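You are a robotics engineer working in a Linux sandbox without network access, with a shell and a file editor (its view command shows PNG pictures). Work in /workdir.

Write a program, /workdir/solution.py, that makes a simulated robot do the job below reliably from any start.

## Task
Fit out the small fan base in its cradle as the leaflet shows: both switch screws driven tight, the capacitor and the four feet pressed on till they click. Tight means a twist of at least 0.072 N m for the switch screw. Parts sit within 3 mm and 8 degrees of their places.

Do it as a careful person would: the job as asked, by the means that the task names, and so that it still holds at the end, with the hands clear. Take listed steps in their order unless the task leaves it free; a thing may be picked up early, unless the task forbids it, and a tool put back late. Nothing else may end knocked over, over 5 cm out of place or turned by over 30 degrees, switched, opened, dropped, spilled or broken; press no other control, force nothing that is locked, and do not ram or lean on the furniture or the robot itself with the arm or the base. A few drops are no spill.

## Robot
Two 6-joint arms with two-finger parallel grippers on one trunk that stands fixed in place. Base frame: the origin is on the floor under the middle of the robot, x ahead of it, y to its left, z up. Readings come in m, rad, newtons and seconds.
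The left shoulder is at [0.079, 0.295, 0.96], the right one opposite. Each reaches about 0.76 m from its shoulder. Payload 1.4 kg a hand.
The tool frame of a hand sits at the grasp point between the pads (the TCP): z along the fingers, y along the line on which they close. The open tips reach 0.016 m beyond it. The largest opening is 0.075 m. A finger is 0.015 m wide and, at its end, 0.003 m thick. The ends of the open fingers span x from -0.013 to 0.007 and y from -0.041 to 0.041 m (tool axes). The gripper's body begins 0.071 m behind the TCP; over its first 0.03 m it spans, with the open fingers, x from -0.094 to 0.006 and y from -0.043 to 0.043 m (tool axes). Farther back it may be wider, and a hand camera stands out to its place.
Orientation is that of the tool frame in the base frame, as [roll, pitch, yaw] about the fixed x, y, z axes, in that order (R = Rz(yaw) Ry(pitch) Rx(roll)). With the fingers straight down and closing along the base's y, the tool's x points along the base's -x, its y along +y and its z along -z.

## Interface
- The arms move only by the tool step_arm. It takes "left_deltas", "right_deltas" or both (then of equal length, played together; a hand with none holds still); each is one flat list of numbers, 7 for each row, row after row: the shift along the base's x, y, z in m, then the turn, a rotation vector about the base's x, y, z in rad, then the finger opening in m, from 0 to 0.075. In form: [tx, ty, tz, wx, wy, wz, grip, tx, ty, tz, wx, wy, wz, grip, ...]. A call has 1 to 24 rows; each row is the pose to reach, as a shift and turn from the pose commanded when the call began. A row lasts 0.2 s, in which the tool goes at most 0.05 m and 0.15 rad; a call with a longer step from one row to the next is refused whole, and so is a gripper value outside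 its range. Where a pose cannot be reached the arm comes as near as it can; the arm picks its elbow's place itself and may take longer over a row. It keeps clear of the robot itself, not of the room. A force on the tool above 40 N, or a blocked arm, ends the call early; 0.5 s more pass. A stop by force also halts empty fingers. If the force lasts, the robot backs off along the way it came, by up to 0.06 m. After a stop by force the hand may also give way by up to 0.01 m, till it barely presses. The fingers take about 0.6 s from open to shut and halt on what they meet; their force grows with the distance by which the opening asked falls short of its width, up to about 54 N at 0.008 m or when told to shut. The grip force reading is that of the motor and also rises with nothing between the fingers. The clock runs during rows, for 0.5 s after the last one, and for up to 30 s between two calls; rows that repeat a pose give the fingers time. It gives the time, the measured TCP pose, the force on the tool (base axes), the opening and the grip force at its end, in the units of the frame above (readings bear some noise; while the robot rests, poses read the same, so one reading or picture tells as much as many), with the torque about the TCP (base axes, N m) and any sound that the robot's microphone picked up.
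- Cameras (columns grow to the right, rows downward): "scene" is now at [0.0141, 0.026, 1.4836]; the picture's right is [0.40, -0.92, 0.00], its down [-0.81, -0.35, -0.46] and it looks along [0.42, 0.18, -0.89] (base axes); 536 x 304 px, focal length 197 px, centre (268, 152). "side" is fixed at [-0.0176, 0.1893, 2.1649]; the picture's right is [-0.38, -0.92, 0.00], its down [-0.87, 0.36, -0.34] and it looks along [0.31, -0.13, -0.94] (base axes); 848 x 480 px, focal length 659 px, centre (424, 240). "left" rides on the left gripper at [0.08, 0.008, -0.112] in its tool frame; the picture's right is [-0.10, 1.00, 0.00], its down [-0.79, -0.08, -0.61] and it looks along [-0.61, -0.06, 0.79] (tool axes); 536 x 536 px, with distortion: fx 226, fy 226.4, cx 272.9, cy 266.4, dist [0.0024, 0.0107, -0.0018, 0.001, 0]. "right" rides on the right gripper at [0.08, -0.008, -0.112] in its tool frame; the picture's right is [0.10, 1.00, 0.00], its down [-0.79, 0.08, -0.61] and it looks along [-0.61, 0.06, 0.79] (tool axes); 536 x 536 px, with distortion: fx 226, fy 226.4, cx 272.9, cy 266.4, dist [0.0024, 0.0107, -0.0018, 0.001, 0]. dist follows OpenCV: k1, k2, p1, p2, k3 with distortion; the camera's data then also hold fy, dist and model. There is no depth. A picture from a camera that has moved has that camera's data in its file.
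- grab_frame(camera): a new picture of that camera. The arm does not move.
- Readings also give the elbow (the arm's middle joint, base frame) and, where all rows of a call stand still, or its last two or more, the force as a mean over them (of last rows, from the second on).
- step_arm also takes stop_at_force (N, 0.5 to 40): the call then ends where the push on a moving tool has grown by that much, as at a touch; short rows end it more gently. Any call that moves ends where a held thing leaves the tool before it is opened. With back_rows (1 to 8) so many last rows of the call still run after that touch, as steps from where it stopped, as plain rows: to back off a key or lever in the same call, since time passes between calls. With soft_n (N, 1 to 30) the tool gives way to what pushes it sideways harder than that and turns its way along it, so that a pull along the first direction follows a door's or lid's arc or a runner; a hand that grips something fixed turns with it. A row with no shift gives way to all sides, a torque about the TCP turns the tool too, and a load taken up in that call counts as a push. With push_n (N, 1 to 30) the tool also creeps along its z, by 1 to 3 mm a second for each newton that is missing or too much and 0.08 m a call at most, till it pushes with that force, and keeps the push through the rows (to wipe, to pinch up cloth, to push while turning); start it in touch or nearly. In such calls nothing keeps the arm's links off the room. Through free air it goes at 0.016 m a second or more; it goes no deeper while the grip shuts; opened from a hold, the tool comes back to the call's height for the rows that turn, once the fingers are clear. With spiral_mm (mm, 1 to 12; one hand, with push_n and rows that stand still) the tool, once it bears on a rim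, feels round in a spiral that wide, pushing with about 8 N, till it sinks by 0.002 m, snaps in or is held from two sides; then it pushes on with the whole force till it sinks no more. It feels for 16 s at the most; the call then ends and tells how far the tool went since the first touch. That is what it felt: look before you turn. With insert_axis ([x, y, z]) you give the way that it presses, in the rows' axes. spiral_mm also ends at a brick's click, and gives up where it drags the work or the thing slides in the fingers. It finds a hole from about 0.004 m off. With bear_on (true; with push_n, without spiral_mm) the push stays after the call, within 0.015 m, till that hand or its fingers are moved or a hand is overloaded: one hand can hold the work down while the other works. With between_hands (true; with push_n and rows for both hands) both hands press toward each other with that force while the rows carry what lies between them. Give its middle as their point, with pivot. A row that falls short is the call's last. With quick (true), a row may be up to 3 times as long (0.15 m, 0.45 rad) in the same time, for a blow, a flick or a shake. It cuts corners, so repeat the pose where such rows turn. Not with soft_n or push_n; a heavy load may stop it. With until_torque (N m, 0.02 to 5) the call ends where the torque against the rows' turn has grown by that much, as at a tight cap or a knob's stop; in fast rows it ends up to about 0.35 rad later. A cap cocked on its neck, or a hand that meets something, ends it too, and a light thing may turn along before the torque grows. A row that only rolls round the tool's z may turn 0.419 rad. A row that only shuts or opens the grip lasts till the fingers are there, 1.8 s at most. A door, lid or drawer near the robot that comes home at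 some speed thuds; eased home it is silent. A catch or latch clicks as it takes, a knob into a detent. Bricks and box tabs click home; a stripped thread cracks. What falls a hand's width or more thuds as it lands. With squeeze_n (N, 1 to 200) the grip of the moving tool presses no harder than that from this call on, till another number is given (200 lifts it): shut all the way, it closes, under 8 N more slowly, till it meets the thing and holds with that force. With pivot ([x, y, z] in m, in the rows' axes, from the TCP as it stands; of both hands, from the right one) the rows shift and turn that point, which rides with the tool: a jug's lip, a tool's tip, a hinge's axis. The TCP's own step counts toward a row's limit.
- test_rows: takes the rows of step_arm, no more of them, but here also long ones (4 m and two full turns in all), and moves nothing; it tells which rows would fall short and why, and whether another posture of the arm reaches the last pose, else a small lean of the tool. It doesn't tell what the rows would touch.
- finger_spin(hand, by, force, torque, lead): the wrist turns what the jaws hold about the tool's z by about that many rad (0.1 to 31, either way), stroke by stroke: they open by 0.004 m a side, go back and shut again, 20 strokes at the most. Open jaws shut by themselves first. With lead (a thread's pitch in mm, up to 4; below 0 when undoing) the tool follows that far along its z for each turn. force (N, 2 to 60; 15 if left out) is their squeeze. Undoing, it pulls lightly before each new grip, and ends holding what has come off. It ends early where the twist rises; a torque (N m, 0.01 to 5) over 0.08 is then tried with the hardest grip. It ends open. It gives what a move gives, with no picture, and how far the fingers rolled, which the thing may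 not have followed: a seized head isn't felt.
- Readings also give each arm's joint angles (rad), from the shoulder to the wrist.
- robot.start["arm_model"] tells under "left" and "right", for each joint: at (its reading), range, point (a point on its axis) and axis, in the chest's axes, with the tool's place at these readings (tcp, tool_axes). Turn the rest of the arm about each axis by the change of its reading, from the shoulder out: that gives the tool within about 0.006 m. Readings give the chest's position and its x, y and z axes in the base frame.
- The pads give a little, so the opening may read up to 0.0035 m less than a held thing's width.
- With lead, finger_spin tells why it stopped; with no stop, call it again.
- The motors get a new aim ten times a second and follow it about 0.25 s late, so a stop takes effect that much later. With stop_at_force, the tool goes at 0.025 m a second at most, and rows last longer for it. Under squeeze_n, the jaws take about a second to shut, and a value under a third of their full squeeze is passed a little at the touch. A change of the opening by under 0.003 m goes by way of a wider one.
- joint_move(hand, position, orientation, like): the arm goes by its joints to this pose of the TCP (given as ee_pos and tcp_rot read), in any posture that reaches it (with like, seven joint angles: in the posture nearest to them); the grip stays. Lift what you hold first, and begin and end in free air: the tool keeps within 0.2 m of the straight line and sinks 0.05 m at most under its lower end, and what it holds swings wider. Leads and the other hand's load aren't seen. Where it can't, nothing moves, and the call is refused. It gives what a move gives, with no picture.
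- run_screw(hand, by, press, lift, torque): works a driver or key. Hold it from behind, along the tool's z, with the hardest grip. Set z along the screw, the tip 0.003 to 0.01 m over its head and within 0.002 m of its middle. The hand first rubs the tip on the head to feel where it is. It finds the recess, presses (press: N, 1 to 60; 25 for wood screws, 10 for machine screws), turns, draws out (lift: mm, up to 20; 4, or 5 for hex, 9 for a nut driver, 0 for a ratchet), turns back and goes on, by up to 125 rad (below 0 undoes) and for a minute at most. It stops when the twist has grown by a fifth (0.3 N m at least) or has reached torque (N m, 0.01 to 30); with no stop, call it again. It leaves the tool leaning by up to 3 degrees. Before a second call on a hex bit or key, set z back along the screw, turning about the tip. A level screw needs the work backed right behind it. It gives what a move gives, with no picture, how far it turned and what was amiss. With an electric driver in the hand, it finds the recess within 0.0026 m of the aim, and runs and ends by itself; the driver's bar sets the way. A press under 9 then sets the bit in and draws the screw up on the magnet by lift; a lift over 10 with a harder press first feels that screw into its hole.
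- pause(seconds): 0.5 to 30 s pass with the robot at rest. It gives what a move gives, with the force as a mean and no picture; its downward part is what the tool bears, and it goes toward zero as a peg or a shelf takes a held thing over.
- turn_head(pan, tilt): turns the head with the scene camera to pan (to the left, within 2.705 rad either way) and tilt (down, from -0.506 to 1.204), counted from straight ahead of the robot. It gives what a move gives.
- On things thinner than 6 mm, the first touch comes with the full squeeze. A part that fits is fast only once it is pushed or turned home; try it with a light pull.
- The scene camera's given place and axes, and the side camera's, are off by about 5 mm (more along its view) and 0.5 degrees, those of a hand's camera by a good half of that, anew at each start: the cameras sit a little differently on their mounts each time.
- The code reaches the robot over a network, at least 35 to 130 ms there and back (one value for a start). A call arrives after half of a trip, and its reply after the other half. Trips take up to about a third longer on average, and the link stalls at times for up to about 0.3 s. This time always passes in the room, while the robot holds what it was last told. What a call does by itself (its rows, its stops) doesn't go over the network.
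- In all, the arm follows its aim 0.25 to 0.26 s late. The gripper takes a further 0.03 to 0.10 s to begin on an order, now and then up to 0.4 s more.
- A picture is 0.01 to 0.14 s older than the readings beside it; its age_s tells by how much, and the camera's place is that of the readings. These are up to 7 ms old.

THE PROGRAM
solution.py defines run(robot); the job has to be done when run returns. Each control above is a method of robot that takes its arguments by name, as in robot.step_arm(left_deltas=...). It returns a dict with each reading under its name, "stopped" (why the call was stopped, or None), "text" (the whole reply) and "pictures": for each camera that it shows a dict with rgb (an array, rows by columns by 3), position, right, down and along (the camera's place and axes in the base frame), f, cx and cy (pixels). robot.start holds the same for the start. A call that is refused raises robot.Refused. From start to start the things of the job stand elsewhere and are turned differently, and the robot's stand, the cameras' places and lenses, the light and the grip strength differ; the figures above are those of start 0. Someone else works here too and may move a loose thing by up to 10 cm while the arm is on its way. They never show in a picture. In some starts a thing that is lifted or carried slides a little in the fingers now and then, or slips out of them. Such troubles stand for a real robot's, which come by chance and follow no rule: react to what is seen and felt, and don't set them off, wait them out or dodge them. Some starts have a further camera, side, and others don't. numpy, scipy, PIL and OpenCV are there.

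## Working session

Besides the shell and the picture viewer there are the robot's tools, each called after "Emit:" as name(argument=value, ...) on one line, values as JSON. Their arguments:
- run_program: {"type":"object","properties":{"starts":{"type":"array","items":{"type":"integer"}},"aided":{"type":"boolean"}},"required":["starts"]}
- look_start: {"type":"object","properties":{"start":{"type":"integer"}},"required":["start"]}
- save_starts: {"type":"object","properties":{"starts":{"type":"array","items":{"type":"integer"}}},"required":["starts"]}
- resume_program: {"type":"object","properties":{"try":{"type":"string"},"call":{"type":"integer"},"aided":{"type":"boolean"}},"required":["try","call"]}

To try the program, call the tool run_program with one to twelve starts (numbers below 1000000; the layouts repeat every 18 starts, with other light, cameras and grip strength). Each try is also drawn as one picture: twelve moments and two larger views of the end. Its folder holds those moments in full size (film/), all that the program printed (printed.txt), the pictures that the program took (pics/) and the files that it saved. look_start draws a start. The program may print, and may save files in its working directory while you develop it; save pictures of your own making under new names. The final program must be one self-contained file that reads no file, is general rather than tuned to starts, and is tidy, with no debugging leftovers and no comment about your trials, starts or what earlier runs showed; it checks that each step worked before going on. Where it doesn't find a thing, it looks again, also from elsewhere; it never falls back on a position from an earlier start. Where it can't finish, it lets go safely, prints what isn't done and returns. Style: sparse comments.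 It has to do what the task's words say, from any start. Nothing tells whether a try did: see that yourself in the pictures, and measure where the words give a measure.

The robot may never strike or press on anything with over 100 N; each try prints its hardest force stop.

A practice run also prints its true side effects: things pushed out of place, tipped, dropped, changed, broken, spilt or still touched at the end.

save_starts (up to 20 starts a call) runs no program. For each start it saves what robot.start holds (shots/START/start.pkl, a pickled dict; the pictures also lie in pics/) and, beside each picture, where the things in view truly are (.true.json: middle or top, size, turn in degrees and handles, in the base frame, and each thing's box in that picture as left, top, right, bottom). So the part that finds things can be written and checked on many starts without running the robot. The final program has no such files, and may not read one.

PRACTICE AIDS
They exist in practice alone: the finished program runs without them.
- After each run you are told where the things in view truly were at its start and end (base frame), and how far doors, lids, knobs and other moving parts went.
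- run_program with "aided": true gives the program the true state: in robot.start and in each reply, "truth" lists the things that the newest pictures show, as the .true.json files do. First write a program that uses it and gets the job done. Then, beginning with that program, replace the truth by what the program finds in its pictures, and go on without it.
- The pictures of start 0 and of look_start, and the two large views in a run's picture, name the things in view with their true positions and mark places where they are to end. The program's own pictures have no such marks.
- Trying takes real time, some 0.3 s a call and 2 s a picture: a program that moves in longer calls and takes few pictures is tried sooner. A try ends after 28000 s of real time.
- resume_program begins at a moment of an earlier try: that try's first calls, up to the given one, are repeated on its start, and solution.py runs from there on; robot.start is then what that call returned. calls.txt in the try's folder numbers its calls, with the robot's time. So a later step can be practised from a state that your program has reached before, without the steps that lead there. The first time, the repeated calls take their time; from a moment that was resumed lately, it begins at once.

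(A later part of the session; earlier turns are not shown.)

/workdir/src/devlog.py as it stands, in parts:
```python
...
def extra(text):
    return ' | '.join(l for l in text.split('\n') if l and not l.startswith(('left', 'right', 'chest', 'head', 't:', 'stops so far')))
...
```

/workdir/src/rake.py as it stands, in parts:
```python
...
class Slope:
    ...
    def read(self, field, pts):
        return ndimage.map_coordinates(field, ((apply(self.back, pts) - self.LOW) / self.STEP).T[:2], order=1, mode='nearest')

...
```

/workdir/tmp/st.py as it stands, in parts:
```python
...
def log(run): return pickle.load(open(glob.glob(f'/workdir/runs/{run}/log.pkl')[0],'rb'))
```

```bash
cd /workdir && cat src/screw.py; cat tmp/calls.py; cat tmp/sm.sh; cat resume.sh; cat tmp/st.py
```

```text
# ---------------------------------------------------------------- driving the screws

def driver_grip(lean, height):
    return pose(rot(-EY * math.radians(lean)) @ DOWN, (0, 0, height * MM))


def sweep(bench, arm, G, at, lifts, but=None):
    """The longest run of turns, clockwise, through which the hand can hold the upright driver with its tip at the point."""
    yaws = math.atan2(*(at - arm.root)[1::-1]) + np.radians(np.arange(180, -181, -5))
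    ok = np.ones(len(yaws), bool)
    for lift in lifts:
        tools = np.array([flat(*(at + EZ * lift), yaw) @ G for yaw in yaws])
        ok &= arm.reach(tools)[1] > 0.03
        if ok.any():
            ok[ok] = bench.room(arm, tools[ok], hand_balls(23, arm.side), but=but, alone=True) > 0.005
    names = ndimage.label(ok)[0]
    return yaws[names == np.bincount(names[ok]).argmax()] if ok.any() else yaws[:0]


def handle_end(view, T):
    """How far along its axis the driver is from T, by the lower end of its yellow handle; None if that does not show."""
    eye = apply(inv(T), view.T[:3, 3])
    front, s = unit(eye * (1, 1, 0)), np.arange(-25, 25, 0.25) * MM
    pts = [front * 0.0063 + np.cross(EZ, front) * u + np.outer(0.060 + s, EZ) for u in (-0.0015, 0, 0.0015)]
    c = view.colours(view.project(apply(T, np.vstack(pts)))).reshape(3, -1, 3).mean(0)
    yellow = (c[:, :2].min(1) - c[:, 2]) / (c.max(1) + 20)
    k = np.argmin(np.cumsum(yellow - 0.42))
    if not 16 < k < len(s) - 16 or yellow[k:k + 16].mean() < 0.45:
        return None
    return s[k - 8 + np.argmax(ndimage.gaussian_filter1d(c[:, :2].min(1) - c[:, 2], 2, order=1)[k - 8:k + 9])]


class Stand:
    """A hole that the driver can stand in: in its block, or in a post of the base while it changes hands."""

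    def __init__(self, top, depth, play, block=None):
        self.own, self.depth, self.play, self.block = np.array(top), depth, play, block

    def top(self, bench):
        return apply(self.block.T if self.block else bench.base, self.own)

    def yaws(self, bench, arm, G, driver):
        return sweep(bench, arm, G, self.top(bench), (-self.depth, 0.008), driver)

    def look(self, bench, arm):
        view = bench.look(arm)
        if self.block:
            unhide(view, self.block.T)
            first = self.block.T
            starts = [shifted(first, np.r_[d, 0] * 0.004) for d in ((0, 0), *COMPASS[::4])]
            fit = best_fit(view, TOOL_BLOCK, starts, lying(self.block.kind, first, 0.003, 0.03), first, (5, 4, 3, 2, 1.5, 1.5))
            say('  block', 'share %.2f n %d base %.2f' % (fit.share, fit.count, view.share), (fit.T - first)[:3, 3] * 1e3, pic=(view, TOOL_BLOCK, fit.T))
            if fit.share > 0.45:
                self.block.T = fit.T
            view.hiders.append((TOOL_BLOCK, self.block.T, 0))
        return view


def middle(yaws):
    return yaws[len(yaws) // 2]


class Driving:
    """Turns the screws by swinging the hand round the upright driver, a quarter turn at a time."""
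    GRIPS = [(lean, height) for lean in (20, 30, 40, 48, 56, 63, 70) for height in (82, 100)]
    ASIDES = [(0, 0), (0, 0), (2.5, 0), (-2.5, 0), (0, 2), (0, -2), (5, 0), (-5, 0), (2.5, 2), (-2.5, -2), (2.5, -2), (-2.5, 2)]
    STROKE, PIECES, HEAD, RECESS = math.radians(112), 5, 0.016, 0.0028

    def __init__(self, bench):
        self.bench, self.arm = bench, None
        self.driver, block = (next((t for t in bench.things if t.name == name), None) for name in ('driver', 'tool block'))
        if self.driver is None or block is None:
            raise Trouble('the driver or its block is not to be found')
        self.block, self.posts = Stand((0, 0, 0.046), 0.04, 0.001, block), [Stand(np.r_[at, POST] * MM, 0.014, 0.0007) for at in POSTS[2:]]
        self.stand, self.home, self.near = self.block, yaw_of(self.driver.T), self.driver.at

    def facing(self):
        """The held driver's pose in the tool frame, turned about its axis so that x points away from the hand."""
        x = self.driver.held[2, :3]
        return self.driver.held @ flat(0, 0, 0, math.atan2(x[1], x[0]))

    def tip(self):
        return (self.arm.tool() @ self.driver.held)[:3, 3]

    def tool(self, tip, yaw):
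        return flat(*tip, yaw) @ inv(self.facing())

    def see(self, stand=None):
        view = stand.look(self.bench, self.arm) if stand else self.bench.look(self.arm)
        slide = handle_end(view, view.load)
        if slide is not None:
            self.driver.held = self.driver.held @ pose(None, EZ * slide)
        if slide is None or abs(slide) > 0.001: say('  slide', slide)
        self.view = view
        return view

    def swing(self, point):
        """Turn the driver about its handle, as it does in the pads, so that its tip lies on the upright line through the point."""
        d = apply(inv(self.arm.tool() @ self.driver.held), np.r_[point[:2], self.tip()[2]]) / 0.11
        self.driver.held = self.driver.held @ pose(None, EZ * 0.11) @ pose(rot((d[1], -d[0], 0))) @ pose(None, -EZ * 0.11)

    def sight(self, view, stand, wide):
        """Find how the driver leans in its stand."""
        driver, top = self.driver, stand.top(self.bench)
        unhide(view, driver.T)
        hinge = pose(None, EZ * (top[2] - driver.T[2, 3]))
        prior = pose(driver.T[:3, :3], top) @ inv(hinge)
        A = adjoint(inv(hinge))
        stiff = A.T @ np.diag(1 / np.square([stand.play, stand.play, 0.001] + [0.1 if wide else 0.015] * 2 + [1e-3])) @ A
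        leans = [(0, 0)] + ([d * r for r, n in ((0.06, 3), (0.12, 2), (0.18, 1)) for d in COMPASS[::n]] if wide else list(COMPASS[::4] * 0.03))
        fit = best_fit(view, DRIVER, [prior @ hinge @ pose(rot((*d, 0))) @ inv(hinge) for d in leans], stiff, prior, (6, 4, 3, 2, 1.5, 1.5))
        say('  sight', 'share %.2f n %d' % (fit.share, fit.count), 'lean', fit.T[:2, 2] * 1e3, 'tip z %.1f' % (fit.T[2, 3] * 1e3), tru('screwdriver'), pic=(view, DRIVER, fit.T))
        if fit.share < 0.5 and not wide:
            return self.sight(view, stand, True)
        if fit.share > 0.35:
            driver.T = fit.T
        return fit.share > 0.35

    def find(self):
        """Look for the driver and its block anew."""
        bench, driver, block = self.bench, self.driver, self.block.block
        near, driver.T, block.T, last = self.near, None, None, block.T
        found = {s.name: s for s in search(bench, {'driver': 1, 'tool block': 1}, [], near) if s.merit > 0.15}
        block.T = found['tool block'].T if 'tool block' in found else last
        if 'driver' not in found:
            raise Missing('the driver is not to be found')
        driver.T, driver.rest = found['driver'].T, found['driver'].rest
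        self.stand = None if driver.rest else min([self.block] + self.posts, key=lambda s: math.dist(s.top(bench), driver.at))

    def pick_up(self):
        """Take the driver from where it has fallen, so that it can be stood up again."""
        bench, driver, moves = self.bench, self.driver, []
        for arm, G, own in self.grips():
            cost, tools = grip_costs(bench, arm, driver, driver.T, 0.009, (G[None], np.array([0.0234])))
            if np.isfinite(cost[0]) and any(len(stand.yaws(bench, arm, G, driver)) for stand in self.posts):
                moves.append(Move(cost[0] + own, arm, G, 0.0234, tools[0]))
        if not moves:
            raise Trouble('the driver is out of reach')
        move = min(moves, key=lambda move: move.cost)
        bench.park(bench.other(move.arm))
        if not take(bench, move, driver):
            raise Mishap('the driver is not gripped')
        self.arm = move.arm

    def take(self, arm, G, yaw):
        bench, driver, stand = self.bench, self.driver, self.stand
        bench.park(bench.other(arm))

        def at(back):
            """The closing pads set it upright between them; along them the hand goes by how it leans."""
            top, turn = stand.top(bench), flat(0, 0, 0, yaw)
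            lean = pose(rot(EY * math.asin(driver.T[:3, 2] @ turn[:3, 0])))
            return pose(None, top) @ turn @ lean @ pose(None, EZ * (driver.T[2, 3] - top[2])) @ G @ pose(None, -EZ * back)

        def watched(back):
            self.sight(stand.look(bench, arm), stand, False)
            return at(back)

        arm.grip = OPEN
        for spin in (None, 1.0, -1.0):
            show = stand.top(bench) + np.outer(np.arange(0.01, 0.1, 0.01), EZ)
            if bench.face(arm, show[4], 0.22, spin=spin, slant=0.8) and self.sight(stand.look(bench, arm), stand, True):
                break
        else:
            raise Mishap('the driver is not in its stand')
        bench.go(arm, arm.solve(at(0.05))[0])
        arm.follow([arm.solve(watched(0.025))[0], arm.solve(at(0))[0]], pace=0.4)
        off = arm.settle(lambda: watched(0), leeway(flat(0, 0, 0, yaw)[:3, :3], (2, 1.3, 2), (20, 25, 50)), tries=6)
        arm.fingers(0)
        say('take driver', arm.name, 'off %.1f gap %.1f' % (off, arm.gap * 1e3), tru('screwdriver'))
        if not 0.017 < arm.gap < 0.026:
            arm.fingers(OPEN)
            back_off(bench, arm, driver, 0.06)
            raise Mishap('the driver is not gripped')
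        stand.look(bench, arm)
        slip = untwist(inv(at(0)) @ arm.tool())
        driver.held = inv(G @ twist(slip * (1, 0, 1, 0, 1, 0))) @ flat(0, 0, 0, yaw_of(driver.T) - yaw)
        depth, start = stand.top(bench)[2] - driver.T[2, 3], arm.tool()
        driver.T, driver.width, arm.load, self.arm, self.stand = None, 0.0234, driver, arm, None
        axis = (start @ driver.held)[:3, 2]
        arm.follow([arm.solve(shifted(start, axis * s))[0] for s in np.linspace(0, depth + 0.015, 6)[1:]], pace=0.3)
        view = self.see()
        unhide(view, view.load)
        T = view.tool @ self.facing()
        fit = fit_edges(DRIVER, T, [view], [3e-4, 0.002, 3e-4, 0.02, 0.002, 0.001], (5, 4, 3, 2, 1.5, 1.5))
        say('  in hand', 'share %.2f' % fit.share, untwist(inv(T) @ fit.T) * 1e3, 'grip', untwist(G @ self.facing()) * 1e3, tru('screwdriver'), pic=(view, DRIVER, fit.T))
        if fit.share > 0.4:
            driver.held = inv(view.tool) @ fit.T @ inv(self.facing()) @ driver.held

    def hover(self, point, yaw, stand=None):
        arm, tool = self.arm, self.tool(point, yaw)
        self.bench.go(arm, self.bench.raised(arm, arm.solve(tool)[0], 0.03))
        self.see(stand)
        arm.follow([arm.solve(self.tool(point + EZ * 0.008, yaw))[0]], pace=0.3)

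    def point(self, where, yaw, fine, stand=None):
        def watched():
            self.see(stand)
            return self.tool(where(), yaw)

        n = len(self.arm.dbg)
        off = aim(self.arm, watched, self.driver.held[:3, 3], 0.005, fine, 30, 70, 6)
        say(' point %.1f n %d q2 %.2f' % (off, len(self.arm.dbg) - n, self.arm.q[2]), (self.tip() - where()) * 1e3)
        return off

    def put(self, stand, yaw):
        bench, arm, driver = self.bench, self.arm, self.driver
        self.hover(stand.top(bench), yaw, stand)

        def depth():
            self.see(stand)
            say('  depth', (self.tip() - stand.top(bench)) * 1e3, tru('screwdriver'))
            return (stand.top(bench) - self.tip())[2]

        for aside in ((0, 0), (3, 0), (-3, 0), (0, 2.5), (0, -2.5), (5.5, 0), (-5.5, 0), (8, 0), (-8, 0)):
            aside = apply(flat(0, 0, 0, yaw), (*aside, 0)) * MM
            for _ in range(3):
                if self.point(lambda: stand.top(bench) + aside, yaw, 1.0, stand) < 2:
                    break
                arm.follow([arm.solve(self.tool(stand.top(bench) + EZ * z, yaw))[0] for z in (0.02, 0.008)], pace=0.3)
            arm.dip((self.tip() - stand.top(bench))[2] + 0.007)
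            arm.shake([arm.q, arm.solve(self.tool(stand.top(bench) + aside - EZ * 0.009, yaw))[0]], [0.9] * 4, -EZ * 2, driver.held[:3, 3])
            if depth() > 0.005:
                break
            arm.follow([arm.solve(self.tool(stand.top(bench) + EZ * 0.008, yaw))[0]], pace=0.3)
        else:
            raise Trouble('the driver does not go into its stand')
        self.swing(stand.top(bench))
        deep = (stand.top(bench) - self.tip())[2]
        while deep < 0.04:
            path = [arm.solve(self.tool(stand.top(bench) - EZ * (deep + s), yaw))[0] for s in (0.006, 0.012)]
            arm.shake([arm.q] + path, [0.8] * 4, -EZ * 1.5, driver.held[:3, 3])
            before, deep = deep, depth()
            if deep < before + 0.003:
                break
        arm.shake([arm.q], [0.6] * 2)
        T, tool = arm.tool() @ driver.held, arm.tool()
        driver.T, driver.held, arm.load, self.arm, self.stand = flat(*(stand.top(bench) - EZ * deep), yaw_of(T)), None, None, None, stand
        arm.fingers(OPEN)
        arm.follow([arm.solve(tool @ pose(None, -EZ * s))[0] for s in (0.02, 0.04, 0.06)], pace=0.4)
        say('stood', 'deep %.1f' % (deep * 1e3), 'yaw off home %.0f' % math.degrees(wrap(yaw_of(T) - self.home)), tru('screwdriver'))

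    def turns(self, arm, G, seat):
        return sweep(self.bench, arm, G, apply(self.bench.base @ seat.T, EZ * self.HEAD), (-0.007, 0.007), self.driver)

    def ready(self, arm, G, seat, creep=0.0):
        """How much more than a stroke the hand can swing at the screw, also after the driver has crept in the pads."""
        leans = [G @ pose(rot(EY * a)) for a in {0, creep}]
        return min(np.ptp(yaws) if len(yaws) else 0 for yaws in (self.turns(arm, H, seat) for H in leans)) - self.STROKE

    def grips(self):
        return [(arm, driver_grip(lean, height), abs(lean - 45) / 30 + abs(height - 100) / 30) for arm in self.bench.arms for lean, height in self.GRIPS]

    def fetch(self, seats):
        """Get the driver into a hand that can turn the first of the screws, by way of a post if need be."""
        bench, driver = self.bench, self.driver
        for arm in bench.arms:
            arm.fix = np.eye(4)
        if self.arm is None and self.stand is None:
            self.pick_up()
        options = []
        for arm, G, cost in self.grips():
            spare = [self.ready(arm, G, seat, -0.1) for seat in seats]
            if spare[0] > 0:
                options.append((cost + sum(3 * (s <= 0) - min(max(s, 0), 0.5) for s in spare), arm, G))
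        if self.stand is self.block:
            direct = [(cost, arm, G, self.block.yaws(bench, arm, G, driver)) for cost, arm, G in options]
            direct = [option for option in direct if len(option[3]) > 2]
            if direct:
                _, arm, G, yaws = min(direct, key=lambda o: o[0])
                say('direct', arm.name, np.degrees(math.acos(-G[2, 2])), G[2, 3], np.degrees(yaws[[0, -1]]))
                return self.take(arm, G, middle(yaws))
            first = [(cost - 0.05 * min(12, len(yaws), max(len(p.yaws(bench, arm, G, driver)) for p in self.posts)) * 5, arm, G, yaws)
                     for arm, G, cost in self.grips() for yaws in [self.block.yaws(bench, arm, G, driver)] if len(yaws)]
            if not first:
                raise Trouble('the driver is out of reach')
            _, arm, G, yaws = min(first, key=lambda o: o[0])
            say('first', arm.name, np.degrees(math.acos(-G[2, 2])), G[2, 3], np.degrees(yaws[[0, -1]]))
            self.take(arm, G, middle(yaws))
        ways = []
        for post in self.posts if self.arm else [self.stand]:
            puts = post.yaws(bench, self.arm, inv(self.facing()), driver) if self.arm else np.zeros(9)
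            for cost, arm, G in sorted(options, key=lambda o: o[0])[:6] if len(puts) else []:
                yaws = post.yaws(bench, arm, G, driver)
                if len(yaws):
                    ways.append((cost + 5 / len(puts) + 5 / len(yaws), post, middle(puts), arm, G, middle(yaws)))
        if not ways:
            raise Trouble('no hand can turn the screw')
        _, post, put, arm, G, yaw = min(ways, key=lambda w: w[0])
        say('relay', post.own * 1e3, arm.name, np.degrees(math.acos(-G[2, 2])), G[2, 3])
        if self.arm:
            self.put(post, put)
        self.take(arm, G, yaw)

    def get_hold(self):
        if self.stand is None:
            return self.pick_up()
        options = [(cost + 5 / len(yaws), arm, G, middle(yaws)) for arm, G, cost in self.grips()
                   for yaws in [self.stand.yaws(self.bench, arm, G, self.driver)] if len(yaws)]
        if not options:
            raise Trouble('the driver is out of reach')
        self.take(*min(options, key=lambda o: o[0])[1:])

    def put_back(self):
        """Stand the driver in its block, turned as it was found."""
        bench, driver = self.bench, self.driver

        def edge(yaws):
            return 1 / np.minimum(np.arange(len(yaws)) + 1, len(yaws) - np.arange(len(yaws))) ** 2

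        if self.arm is None:
            self.get_hold()
        for last in (False, True):
            arm, G = self.arm, inv(self.facing())
            arm.fix = np.eye(4)
            ahead = yaw_of(G @ driver.held) - self.home
            yaws = self.block.yaws(bench, arm, G, driver)
            cost = (wrap(yaws + ahead) / 0.15) ** 2 + edge(yaws)
            if len(yaws) and (last or cost.min() < 3):
                return self.put(self.block, yaws[cost.argmin()])
            ways = []
            for other, H, own in self.grips():
                c = self.block.yaws(bench, other, H, driver)
                for post in self.posts if len(c) else []:
                    a, b = post.yaws(bench, arm, G, driver), post.yaws(bench, other, H, driver)
                    if len(a) and len(b):
                        (A, B, C), (ea, eb, ec) = np.ix_(a, b, c), np.ix_(edge(a), edge(b), edge(c))
                        cost = (wrap(A + ahead - B + C) / 0.15) ** 2 + 3 * (ea + eb + ec)
                        i, j, _ = np.unravel_index(cost.argmin(), cost.shape)
                        ways.append((cost.min() + own, post, a[i], other, H, b[j]))
            if last or not ways:
                break
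            _, post, put, other, H, yaw = min(ways, key=lambda w: w[0])
            say('relay back', post.own * 1e3, other.name, np.degrees(math.acos(-H[2, 2])), H[2, 3])
            self.put(post, put)
            self.take(other, H, yaw)
        raise Trouble('the driver cannot be put back')

    def twist(self):
        return self.arm.reply[self.arm.name + '_ft_torque'][2]

    def draw_out(self, top, wound):
        """A bit that is still wound up in a tight screw would lift the base with it, so it is turned back first."""
        arm = self.arm
        for _ in range(4):
            for _ in range(4):
                if abs(wound) > 0.05:
                    arm.shake([arm.q, arm.solve(self.tool(self.tip(), yaw_of(arm.tool() @ self.facing()) + 0.35 * wound))[0]], [0.8] * 4)
                    say(' unwound %.2f to %.2f' % (wound, self.twist()))
                    wound = self.twist()
            low, tool, deep = arm.q, arm.tool(), top - self.tip()[2]
            path = [arm.solve(shifted(tool, EZ * z))[0] for z in (0.002, deep + 0.008)]
            if not wound:
                arm.follow(path, pace=0.5)
                return
            arm.shake([low] + path, [0.9] * 6)
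            self.see()
            say(' drawn', (self.tip()[2] - top) * 1e3, (arm.tool() - tool)[:3, 3] * 1e3, arm.fix[:3, 3] * 1e3, self.twist(), tru('fan base'))
            if self.tip()[2] > top:
                return
            arm.shake([arm.q, low], [0.9] * 4)
            self.see()
            wound = math.copysign(max(0.08, abs(self.twist())), self.twist())

    def tighten(self, seat, seats):
        """The tip's height tells whether it is in the recess and whether the screw goes down; the twist tells when it is tight."""
        bench, driver = self.bench, self.driver
        head = apply(bench.base @ seat.T, EZ * self.HEAD)
        top, misses, tights, levels, twists, end = head, 0, 0, [], [], None
        for stroke in range(self.MOST):
            if self.arm is None or self.ready(self.arm, inv(self.facing()), seat) < -0.1:
                self.fetch(seats)
                levels, twists, end = [], [], None
            arm = self.arm
            yaws = self.turns(arm, inv(self.facing()), seat)
            span = min(self.STROKE, np.ptp(yaws))
            if end is None:
                end = middle(yaws) - span / 2
                self.hover(top, end + span)
            end = np.clip(end, yaws[-1], yaws[0] - span)
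            now = end + wrap(yaw_of(arm.tool() @ self.facing()) - end - span / 2) + span / 2
            arm.follow([arm.solve(self.tool(top + EZ * 0.008, yaw))[0] for yaw in np.linspace(now, end + span, 8)[1:]])
            aside = np.array(self.ASIDES[misses % len(self.ASIDES)]) * MM

            def place(yaw, z):
                return apply(flat(head[0], head[1], z, yaw), (*aside, 0))

            if self.point(lambda: place(end + span, top[2]), end + span, 0.9) > 3:
                continue
            arm.dip(self.tip()[2] - top[2] + 0.006)
            self.see()
            level, felt, tight = self.tip()[2], [], False
            say(' dip', stroke, (self.tip() - top) * 1e3, 'aside', aside * 1e3)
            for piece in range(self.PIECES * (level > top[2] - 0.0072)):
                path = end + span * (1 - (piece + np.array([0.5, 1])) / self.PIECES)
                arm.follow([arm.solve(self.tool(place(yaw, level), yaw))[0] for yaw in path], force=-EZ * (5 if stroke < 15 else 7), at=driver.held[:3, 3])
                felt.append(self.twist())
                wound = felt[-1] - (np.median(twists, 0)[piece] if len(twists) > 2 else 0.15)
                tight = wound > 0.17
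                if tight:
                    break
            self.see()
            sunk = top[2] - self.tip()[2]
            say(' end', stroke, (arm.tool() @ self.facing())[:3, :3].T @ (self.tip() - head) * 1e3, 'sunk %.1f' % (sunk * 1e3), 'felt', felt, 'lean %.0f' % math.degrees(math.acos(-driver.held[2, 2])),
                [(c[0][2], c[1]) for c in tru('screw', head)], pic=(self.view, SCREW, shifted(bench.base @ seat.T, top - head)) if stroke % 6 == 0 else None)
            engaged = felt and (0.0015 if levels else -0.002) < sunk < 0.0075 and np.linalg.norm((self.tip() - head)[:2]) < 0.008
            if engaged:
                levels.append(self.tip()[2])
                twists += [felt] * (not tight)
                top = np.r_[head[:2], np.clip(top[2] - (sunk - self.RECESS) * 0.6, head[2] - 0.009, head[2] + 0.002)]
            stalled = len(levels) > 7 and np.mean(levels[-8:-5]) - np.mean(levels[-3:]) < 0.0003
            if engaged and not (stalled and aside.any()):
                self.swing(head)
            misses = misses + 1 if stalled or not engaged else 0
            tights = tights + 1 if tight and engaged else 0
            self.draw_out(top[2], wound if felt and wound > 0.08 else 0)
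            if tights > (1 if top[2] < head[2] - 0.003 else 2):
                say('TIGHT', stroke, 'down %.1f' % ((head - top)[2] * 1e3))
                seat.fast = True
                return
            if misses > len(self.ASIDES) and not levels:
                break
        if self.MOST < 40: return
        raise Trouble('a switch screw is not tight')

    MOST = 60

    def persist(self, step, *args):
        """Do the step; if the driver gets lost on the way, find it and begin again."""
        for left in (3, 2, 1, 0):
            try:
                return step(*args)
            except (Mishap, Dropped) as trouble:
                say('MISHAP', trouble)
                if self.arm:
                    arm, self.arm = self.arm, None
                    self.near, self.stand, self.driver.held, arm.load = arm.tool()[:3, 3], None, None, None
                    arm.anchor()
                    back_off(self.bench, arm)
                elif self.driver.T is not None:
                    self.near = self.driver.at
                if not left:
                    raise
                if left < 3 or self.stand is None:
                    self.find()

    def run(self, seats):
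        try:
            for k, seat in enumerate(seats):
                self.persist(self.tighten, seat, seats[k:])
        finally:
            if self.stand is not self.block and (self.arm or self.driver.T is not None):
                self.persist(self.put_back)
exec(open('/workdir/tmp/st.py').read())
L=log(sys.argv[1]);a,b=int(sys.argv[2]),int(sys.argv[3])
for i in range(a-1,b):
    k,kw,o=L['calls'][i]
    if k=='grab_frame':
        T=[(t['name'][-8:],t['centre'],t['yaw'],t['tilt']) for t in o.get('truth') or [] if 'centre' in t and any(w in t['name'] for w in sys.argv[4:])]
        print(i+1,'pic',*T);continue
    h='left' if 'left_deltas' in kw or kw.get('hand')=='left' else 'right'
    print(i+1,k[:4],h,len(kw.get(h+'_deltas',[]))//7,np.array(o[h+'_ee_pos'])*1e3,'F',o[h+'_wrist_force'],'T',o[h+'_ft_torque'],'gap',o[h+'_finger_gap'],extra(o['text'])[:80])
#!/bin/bash
for d in runs/$1_start*; do echo "== ${d#*start} (L$(( ${d#*start} % 18 )))"; grep -E "PATCH|stroke |raked|MISHAP|move |IN |EXC|Error|STEP|DROPPED|BLOCK|badly|longer|not arr|SLID|TIGHT|!!.*(orce|lock|thud|crack)|no base" $d/log.txt | sed -E 's/ None 0.0 ?//; s/ real .*//; s/attempt //; s/cost //' | awk '{printf "%s %s", $1, ""; $1="";$2=""; printf "%s; ", substr($0,3,70)} END {print ""}'; done
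#!/bin/bash
# resume.sh state.pkl script.py
cd /workdir; python -c "
import sys,zlib,base64,pickle
b=open('$1','rb').read();print('call',pickle.loads(b)['n'])
open('tmp/state.py','w').write('STATE=%r\n'%base64.b64encode(zlib.compress(b)))"; ./build.sh src/devlog.py tmp/state.py $2
import sys,glob,os
__name__='x'
for f in 'kin shape see parts hand kinds arm world find plan handle rake screw job devlog'.split():
    if os.path.exists(f'/workdir/src/{f}.py'): exec(open(f'/workdir/src/{f}.py').read())
def state(run,tag):
    return thaw(None,pickle.load(open(glob.glob(f'/workdir/runs/{run}/state_{tag}.pkl')[0],'rb')))
def log(run): return pickle.load(open(glob.glob(f'/workdir/runs/{run}/log.pkl')[0],'rb'))
```

```bash
cd /workdir && grep -vE " search | push |draw |over |down along" runs/032_start111/log.txt | cut -c1-190 | sed -n 1,120p
```

```text
85 182s screw ways 0 score 93 lead 15.8 [0. 0. 1.] [([0.542, -0.041, 0.748], -126.0, 0)]
85 182s screw ways 2 score 87 lead 8.4 [ 0.  0. -1.] [([0.542, -0.041, 0.748], -126.0, 0)]
85 182s PATCH screw [  27. -181.    8.] -126.0 0 had [(array([-189.8, -331.6,    8. ]), 0), (array([  27.3, -182.6,    8. ]), 2)]
85 182s PATCH foot [103. -64.  12.] 57.0 0 had [(array([  92.1, -245.9,   11.5]), 0), (array([-196.5, -102.2,   11.5]), 0), (array([ -50., -336.,   12.]), 0), (array([-104.6,  435.5,    8.6]
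85 182s CHECKPOINT survey
85 182s STEP K real 7 s
85 182s CHECKPOINT K
85 182s STEP B real 2 s
85 182s CHECKPOINT B
85 182s move plate left cost 0.4 tilt 16 None 0.0 
88 200s confirm plate share 0.77 presence 1.00 base 0.00 [ 0.2 -0.6 -3.2]
98 208s take plate left q2 1.28 slack 24 room 12 off 0.5 n 3 [-0.   0.2 -0.5  6.9  5.4  1. ] gap 12.9 of 14.0 share 0.70 base 0.00
100 209s gauge share 0.78 n 189 base 0.00 [-0.  -0.1  0.1 -5.9  0.2 -1. ]
120 225s  aim 3.0 n 8 q2 1.13 [-0.7  1.4  5.7] aside [0. 0.]
130 231s  aim 0.9 n 4 q2 1.11 [ 1.7 -0.   7.9] aside [0. 0.]
132 233s  dip [ 3.2 -7.2  0.4] xyz [-0.4  0.5  1.6] base 0.75 TRUE [-12, 7, 2] tilt 1
134 235s  shaken [ 3.6 -3.6  0.3] xyz [-0.4  0.5  1.7] base 0.76 TRUE [-12, 7, 2] tilt 1
135 235s  stuck [ 4.7 -3.9 -0.1] xyz [-0.3  0.5  1.6] base 0.77 TRUE [-12, 7, 2] tilt 1
145 243s  aim 0.6 n 4 q2 1.12 [0.8 0.2 6.4] aside [-0.46  0.19]
147 244s  dip [-1.9 -4.   1. ] xyz [-0.3  0.8  2.5] base 0.98 TRUE [-12, 8, 2] tilt 1
149 247s  shaken [-2.8  6.6  1.4] xyz [-0.4  0.6  2.7] base 0.88 TRUE [-12, 8, 2] tilt 1
150 247s  stuck [-3.3  6.5  1.1] xyz [-0.3  0.7  3. ] base 0.84 TRUE [-12, 8, 2] tilt 1
160 254s SLID share 0.82 was 0.47 n 188 [ -1.1  -0.2   0.8 -12.5  -5.9   0.6]
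168 260s  aim 0.8 n 8 q2 1.14 [ 1.8 -0.5  6.5] aside [ 0.5 -0.5]
170 261s  dip [12.1 -7.2 -2.8] xyz [ 0.6 -1.9  3.1] base 0.00 TRUE [-11, 4, 3] tilt 0
172 264s  shaken [11.5 -6.6 -1.5] xyz [ 0.3 -1.5  1.9] base 0.62 TRUE [-11, 4, 2] tilt 1
173 264s  stuck [12.2 -7.1 -1. ] xyz [ 0.3 -1.6  1.9] base 0.82 TRUE [-11, 4, 2] tilt 1
191 276s  aim 0.8 n 8 q2 1.16 [0.3 1.  5.5] aside [-0.33  0.8 ]
193 278s  dip [ 3.6 -1.7 -0.3] xyz [-0.55  0.66  0.75] base 0.94 TRUE [-12, 7, 0] tilt 0
193 278s IN plate attempt 4
197 282s check plate share 0.61 n 228 base 0.99 [-0.1  0.2  1.7  3.2 -7.4 -1.3] TRUE [-12, 7, 0] tilt 0
197 282s STEP 11 real 205 s
197 282s CHECKPOINT 11
197 282s move foot left cost 1.2 tilt 23 None 0.0 
199 289s confirm foot share 0.37 presence 0.06 base 0.00 [1.4 0.4 0. ]
221 326s move foot right cost 9.7 tilt 59 None 0.0 rough
225 343s confirm foot share 0.95 presence 0.99 base 0.90 [ 1.8  3.9 -0.8]
271 374s take foot right q2 0.66 slack 6 room -3 off 8.4 n 18 [  2.1  -8.4  -4.4  33.2  16.9 -10.7] gap 25.5 of 20.1 share 0.32 base 0.00
273 378s move foot right cost 8.8 tilt 62 None 0.0 rough
276 391s winding
279 401s confirm foot share 0.23 presence 0.21 base 0.72 [0.8 2.3 0.2]
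286 416s move foot right cost 7.9 tilt 65 None 0.0 rough
288 429s winding
291 440s confirm foot share 0.76 presence 1.00 base 0.00 [-2.4  0.2 -3. ]
291 440s grip no longer fits
291 440s move foot right cost 8.3 tilt 64 None 0.0 rough
293 448s confirm foot share 0.85 presence 1.00 base 0.00 [ 1.  -1.2 -1.6]
293 448s grip no longer fits
293 448s move foot right cost 8.3 tilt 61 None 0.0 rough
295 455s confirm foot share 0.84 presence 0.98 base 0.00 [-0.5  1.  -1.2]
295 455s grip no longer fits
295 455s move foot right cost 8.9 tilt 63 None 0.0 rough
297 462s confirm foot share 0.80 presence 0.99 base 0.00 [-0.3 -1.6 -2.1]
297 462s grip no longer fits
297 462s move foot right cost 8.5 tilt 62 None 0.0 rough
299 473s confirm foot share 0.81 presence 1.00 base 0.00 [-1.3  0.7 -1.9]
299 473s grip no longer fits
299 473s move foot right cost 9.2 tilt 66 None 0.0 rough
299 473s winding
302 487s winding
305 497s confirm foot share 0.78 presence 0.99 base 0.80 [ 4.1  0.8 -0.1]
305 497s winding
359 540s take foot right q2 0.68 slack 6 room 0 off 8.8 n 21 [ -6.7   7.2  -1.4 -55.3 -13.8 -18. ] gap 26.6 of 21.7 share 0.21 base 0.00
361 544s move foot right cost 9.9 tilt 63 None 0.0 rough
363 551s confirm foot share 0.83 presence 1.00 base 0.00 [-3.2  3.4 -2.9]
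363 551s grip no longer fits
363 551s move foot left cost 20.1 tilt 41 None 0.0 rough
363 551s winding
375 623s move foot right cost 9.9 tilt 59 None 0.0 rough
376 636s winding
379 649s confirm foot share 0.80 presence 1.00 base 0.00 [-0.1  0.5 -2.1]
379 649s grip no longer fits
379 649s EXC the foot does not go in
379 649s STEP 12 real 511 s
379 649s CHECKPOINT 12
379 649s move foot right cost 3.2 tilt 42 None 0.0 
379 649s winding
382 664s confirm foot share 0.39 presence 0.76 base 0.00 [ 1.8 -1.1  3.5]
390 671s take foot right q2 1.25 slack 24 room 12 off 0.5 n 2 [-0.5 -0.1  0.4  2.8 -8.8  3.3] gap 0.0 of 20.0 share 0.19 base 0.00
392 673s move foot right cost 3.4 tilt 42 None 0.0 
394 682s confirm foot share 0.33 presence 0.40 base 0.00 [ 3.6 -3.1  2.2]
400 691s move foot right cost 6.9 tilt 48 None 0.0 
403 707s confirm foot share 0.48 presence 0.95 base 0.00 [-0.1  1.7 -3.6]
415 716s take foot right q2 0.99 slack 24 room 10 off 0.8 n 4 [ -0.8  -0.4   0.3 -11.8  -6.    5.2] gap 4.4 of 20.0 share 0.25 base 0.00
417 719s move foot right cost 9.0 tilt 48 None 0.0 
419 732s confirm foot share 0.41 presence 0.84 base 0.00 [ 1.3 -3.3 -0.5]
428 739s take foot right q2 1.37 slack 24 room 4 off 0.2 n 2 [-0.1 -0.  -0.  -3.5 -8.6 -2.7] gap 4.4 of 20.0 share 0.29 base 0.00
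430 742s move foot right cost 11.9 tilt 42 None 0.0 
432 754s confirm foot share 0.36 presence 0.93 base 0.00 [ 2.5  1.4 -2.1]
442 762s take foot right q2 0.75 slack 24 room 9 off 0.6 n 3 [  0.4  -0.3  -0.5   2.4 -17.1  -1.9] gap 4.4 of 20.0 share 0.30 base 0.00
444 765s move foot right cost 2.2 tilt 34 None 0.0 rough
447 785s confirm foot share 0.49 presence 1.00 base 0.00 [ 3.  -2.6 -0.1]
471 803s take foot right q2 0.66 slack 24 room 10 off 0.9 n 10 [-0.2  0.7 -0.1 19.9 18.7  4.7] gap 4.1 of 20.0 share 0.59 base 0.00
473 804s gauge pinched share 0.60 n 53 turn [-0.04  0.   -0.03] [  0.5  -0.2   0.3 -10.6  12.7  -7.5]
481 817s set down [-3.5  0.7  1.9] [ 0.4  -0.11  0.75] [([0.399, -0.111, 0.752], -48.0, 180)]
485 821s move foot left cost 2.1 tilt 30 None 0.0 
489 841s confirm foot share 0.36 presence 0.90 base 0.22 [-4.   3.2 -3.2]
497 862s move foot left cost 2.1 tilt 30 None 0.0 
501 881s confirm foot share 0.32 presence 0.86 base 0.00 [ 4.   0.5 -2.2]
505 893s move foot left cost 11.2 tilt 54 2 0.0 
509 927s confirm foot share 0.87 presence 1.00 base 0.25 [-1.1  2.8  2. ]
518 935s take foot left q2 1.15 slack 9 room 4 off 0.6 n 2 [ 0.  -0.4  0.5  0.6  4.1  5.3] gap 18.1 of 20.0 share 0.00 base 0.44
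520 936s gauge share 0.75 n 52 base 0.36 [-0.9  0.2 -0.6 -5.1 -1.   7. ]
529 952s set down [-6.1  2.6 -4. ] [0.38 0.12 0.75] [([0.37, 0.124, 0.75], 1.0, 90)]
529 952s move foot left cost 3.7 tilt 24 1 0.0 
532 978s confirm foot share 0.70 presence 1.00 base 0.04 [-2.9  0.3 -0.4]
545 989s take foot left q2 1.36 slack 24 room 7 off 0.9 n 4 [ 0.1 -0.3  1.  -1.   5.5  4.8] gap 18.5 of 20.0 share 0.70 base 0.03
547 990s gauge share 0.85 n 46 base 0.08 [ 0.2 -0.1  0.1  0.5 -1.3 -1.1]
555 1001s set down [-5.5 -0.2 -2.7] [0.38 0.12 0.75] [([0.369, 0.126, 0.748], -20.0, 58)]
555 1001s move foot left cost 1.7 tilt 23 None 0.0 
557 1010s confirm foot share 0.92 presence 1.00 base 0.02 [-4.6  5.4 -1.3]
567 1018s take foot left q2 1.39 slack 24 room 9 off 0.6 n 3 [ -0.4   0.4  -0.1  -9.8 -17.3  -3.1] gap 18.1 of 20.0 share 0.20 base 0.03
569 1020s gauge share 0.86 n 69 base 0.02 [-2.1 -0.1 -0.9 -6.8  4.   5.2]
585 1037s  feel [ 1.2 21.6 -6.7] xyz [-2.5  4.4  5.8] base 0.04 TRUE [-15, 14, 7] tilt 0
587 1038s  feel [ 6.5 28.4 -7.2] xyz [-3.7  5.   1.4] base 0.05 TRUE [-16, 15, 3] tilt 1
589 1040s  feel [12.2 41.1 -6.8] xyz [-5.3  6.4 -6.2] base 0.13 TRUE [-18, 16, -5] tilt 2
603 1050s  aim 0.7 n 6 q2 1.15 [ 0.3 -0.2 14.2] aside [0. 0.]
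605 1052s  dip [  3.9  15.4 -16.1] xyz [-2.9  2.3  5. ] base 0.12 TRUE [-17, 9, 6] tilt 0
609 1055s  no click [ 39.2  94.7 -21.4] xyz [-21.9  11.1 -36.9] base 0.10 TRUE [-33, 17, -32] tilt 5
609 1055s IN foot attempt 0
```

```bash
cd /workdir && grep -E "!!|not arr" runs/032_start111/log.txt | cut -c1-200 | head -30; python tmp/calls.py 032_start111 1 610 plate base | grep pic | grep -E "fan base|se plate" | awk '{k=$0; sub(/^[0-9]+ /,"",k); if (k!=p) print; p=k}' | sed -n 1,60p | cut -c1-150 | tail -32
```

```text
642 1090s   !! step_arm stopped in row 3 (left hand): the force on the tool passed its limit at 40 N (the readings are from after the stop); the commanded pose is now the measured one
775 1292s   !! step_arm stopped in row 3 (left hand): the force on the tool passed its limit at 40 N (the readings are from after the stop); the commanded pose is now the measured one
124 pic ('se plate', [0.515, 0.142, 0.825], 90.0, 1) ('fan base', [0.515, 0.14, 0.787], -90.0, 0)
126 pic ('se plate', [0.515, 0.141, 0.827], 90.0, 0) ('fan base', [0.515, 0.14, 0.787], -90.0, 0)
128 pic ('se plate', [0.516, 0.141, 0.832], 90.0, 1) ('fan base', [0.515, 0.14, 0.787], -90.0, 0)
130 pic ('se plate', [0.517, 0.14, 0.832], 90.0, 1) ('fan base', [0.515, 0.14, 0.787], -90.0, 0)
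132 pic ('se plate', [0.514, 0.141, 0.825], 90.0, 1) ('fan base', [0.515, 0.14, 0.787], -90.0, 0)
137 pic ('se plate', [0.513, 0.141, 0.826], 90.0, 1) ('fan base', [0.515, 0.14, 0.787], -90.0, 0)
139 pic ('se plate', [0.514, 0.141, 0.826], 90.0, 1) ('fan base', [0.515, 0.14, 0.787], -90.0, 0)
141 pic ('se plate', [0.515, 0.142, 0.827], 90.0, 1) ('fan base', [0.515, 0.14, 0.787], -90.0, 0)
145 pic ('se plate', [0.515, 0.141, 0.829], 90.0, 0) ('fan base', [0.515, 0.14, 0.787], -90.0, 0)
147 pic ('se plate', [0.514, 0.142, 0.825], 90.0, 1) ('fan base', [0.515, 0.14, 0.787], -90.0, 0)
152 pic ('se plate', [0.514, 0.142, 0.826], 90.0, 1) ('fan base', [0.514, 0.14, 0.787], -90.0, 0)
154 pic ('se plate', [0.515, 0.141, 0.827], 90.0, 1) ('fan base', [0.514, 0.14, 0.787], -90.0, 0)
156 pic ('se plate', [0.514, 0.142, 0.826], 90.0, 1) ('fan base', [0.514, 0.14, 0.787], -90.0, 0)
160 pic ('se plate', [0.515, 0.141, 0.827], 90.0, 1) ('fan base', [0.515, 0.14, 0.787], -90.0, 0)
162 pic ('se plate', [0.516, 0.14, 0.83], 90.0, 1) ('fan base', [0.515, 0.14, 0.787], -90.0, 0)
164 pic ('se plate', [0.515, 0.139, 0.83], 90.0, 0) ('fan base', [0.515, 0.14, 0.787], -90.0, 0)
168 pic ('se plate', [0.516, 0.139, 0.83], 90.0, 1) ('fan base', [0.515, 0.14, 0.787], -90.0, 0)
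170 pic ('se plate', [0.515, 0.138, 0.826], 90.0, 0) ('fan base', [0.515, 0.14, 0.787], -90.0, 0)
172 pic ('se plate', [0.515, 0.138, 0.825], 90.0, 1) ('fan base', [0.515, 0.14, 0.787], -90.0, 0)
175 pic ('se plate', [0.513, 0.14, 0.826], 90.0, 0) ('fan base', [0.514, 0.14, 0.787], -90.0, 0)
177 pic ('se plate', [0.514, 0.142, 0.827], 90.0, 1) ('fan base', [0.514, 0.14, 0.787], -90.0, 0)
179 pic ('se plate', [0.515, 0.142, 0.827], 90.0, 1) ('fan base', [0.514, 0.14, 0.787], -90.0, 0)
183 pic ('se plate', [0.515, 0.141, 0.828], 90.0, 1) ('fan base', [0.514, 0.14, 0.787], -90.0, 0)
187 pic ('se plate', [0.516, 0.14, 0.828], 90.0, 1) ('fan base', [0.514, 0.14, 0.787], -90.0, 0)
189 pic ('se plate', [0.515, 0.141, 0.828], 90.0, 1) ('fan base', [0.514, 0.14, 0.787], -90.0, 0)
191 pic ('se plate', [0.514, 0.141, 0.828], 90.0, 1) ('fan base', [0.514, 0.14, 0.787], -90.0, 0)
193 pic ('se plate', [0.514, 0.141, 0.823], 90.0, 0) ('fan base', [0.514, 0.14, 0.787], -90.0, 0)
199 pic ('se plate', [0.514, 0.141, 0.823], 90.0, 0)
211 pic ('se plate', [0.514, 0.141, 0.823], 90.0, 0) ('fan base', [0.514, 0.14, 0.787], -90.0, 0)
214 pic ('se plate', [0.514, 0.141, 0.823], 90.0, 0)
229 pic ('se plate', [0.514, 0.141, 0.823], 90.0, 0) ('fan base', [0.514, 0.14, 0.787], -90.0, 0)
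371 pic ('se plate', [0.535, 0.331, 0.819], 124.0, 17)
```

View /workdir/runs/032_start111/film.png

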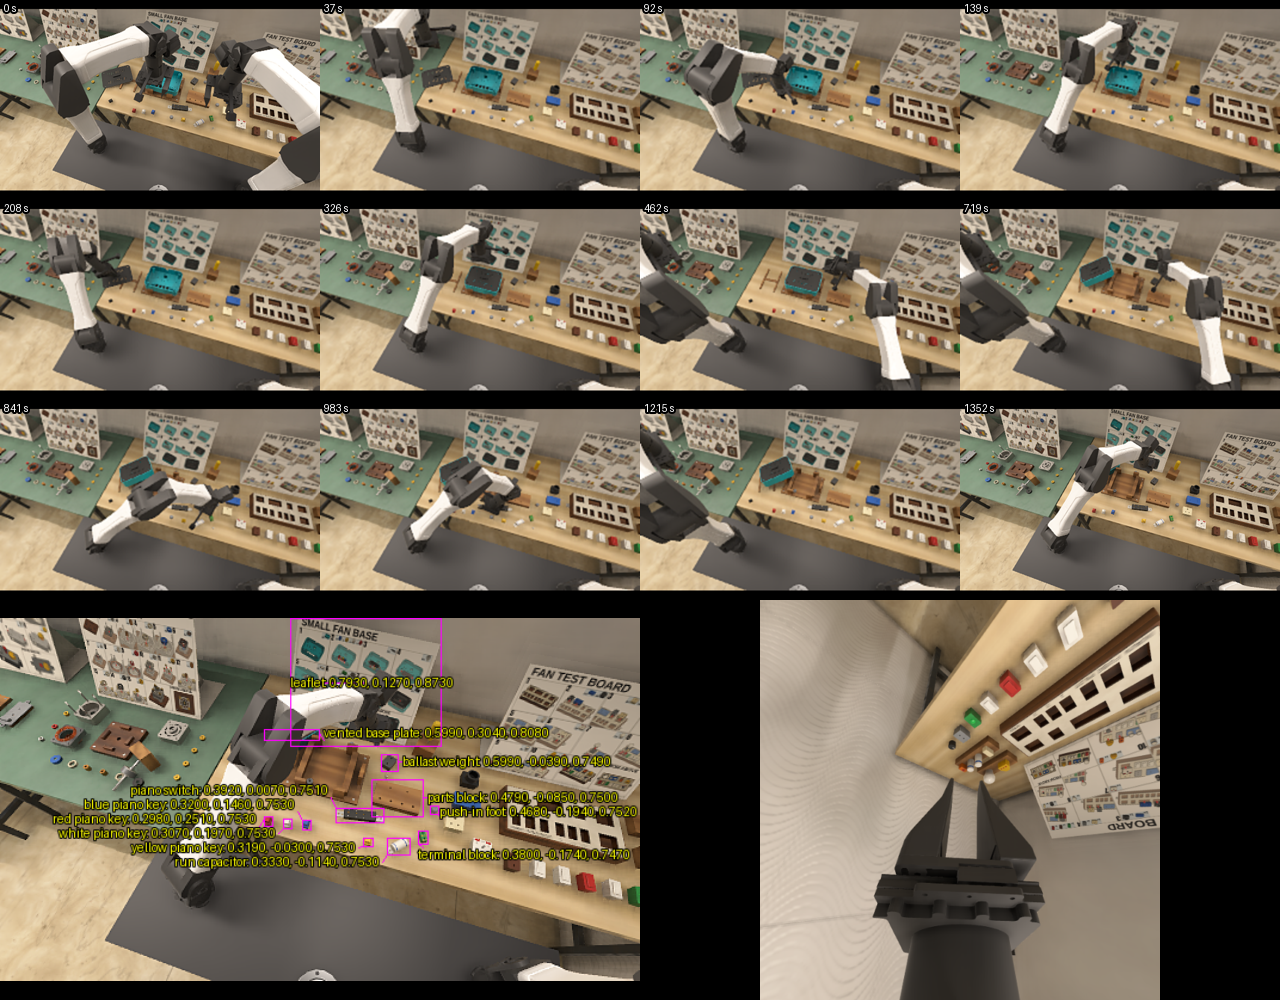

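```bash
cd /workdir && cat > tmp/q.py <<'E'
exec(open('/workdir/tmp/st.py').read())
L=log(sys.argv[1]);a,b=int(sys.argv[2]),int(sys.argv[3])
for i in range(a-1,b):
    k,kw,o=L['calls'][i]
    if k=='grab_frame': print(i+1,'pic',kw);continue
    h='left' if 'left_deltas' in kw or kw.get('hand')=='left' else 'right'
    print(i+1,k[:4],h,len(kw.get(h+'_deltas',[]))//7,np.array(o[h+'_ee_pos'])*1e3,np.round(o[h+'_joint angles'],2)[[0,1,3,4,5,6]].tolist(),'F',o[h+'_wrist_force'],extra(o['text'])[:100])
E
python tmp/q.py 032_start111 362 376
```

```text
362 step right 6 [643.2  39.6 782.3] [0.36, 1.41, 0.72, 0.02, 0.98, 0.64] F [-8.4, -3.1, 2.8] 
363 pic {'camera': 'right'}
364 step right 24 [ 696.9 -108.  1095. ] [0.13, 0.85, 0.79, 0.15, 1.0, 0.49] F [11.5, 1.4, 2.9] 
365 step right 24 [ 237.3 -549.3 1078.8] [-0.96, -0.1, 1.56, 1.18, 1.57, 0.0] F [3.0, -2.7, 4.0] 
366 step left 24 [629.1 138.1 780.2] [0.11, 1.44, 0.4, 0.88, 1.05, 0.48] F [0.9, 0.9, -0.3] 
367 pic {'camera': 'left'}
368 step left 23 [ 232.   544.9 1073.4] [-0.96, -0.11, 1.58, 1.2, 1.57, 0.0] F [1.2, 0.4, -0.3] 
369 step right 24 [ 524.6 -380.3 1014.8] [-0.09, 0.52, 1.07, 1.15, 1.58, -1.01] F [-8.8, 0.4, -3.8] 
370 step right 23 [538.2  59.8 885.2] [0.72, 1.1, 0.59, 1.13, 1.6, -1.96] F [-8.7, -7.5, -1.2] 
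371 pic {'camera': 'right'}
372 step right 24 [ 505.9 -406.3 1028.5] [-0.15, 0.47, 1.09, 1.16, 1.58, -0.94] F [8.5, -1.0, 4.7] 
373 step right 23 [ 235.4 -546.9 1080.6] [-0.95, -0.11, 1.56, 1.2, 1.57, -0.01] F [3.7, -3.1, 3.8] 
374 step left 21 [635.5 131.4 864. ] [0.23, 1.09, 0.69, 1.0, 1.64, 1.77] F [-11.5, 2.6, -1.8] 
375 pic {'camera': 'left'}
376 step left 18 [ 235.6  549.  1081.7] [-0.96, -0.1, 1.54, 1.2, 1.57, 0.0] F [3.6, 1.7, 3.6] 
```

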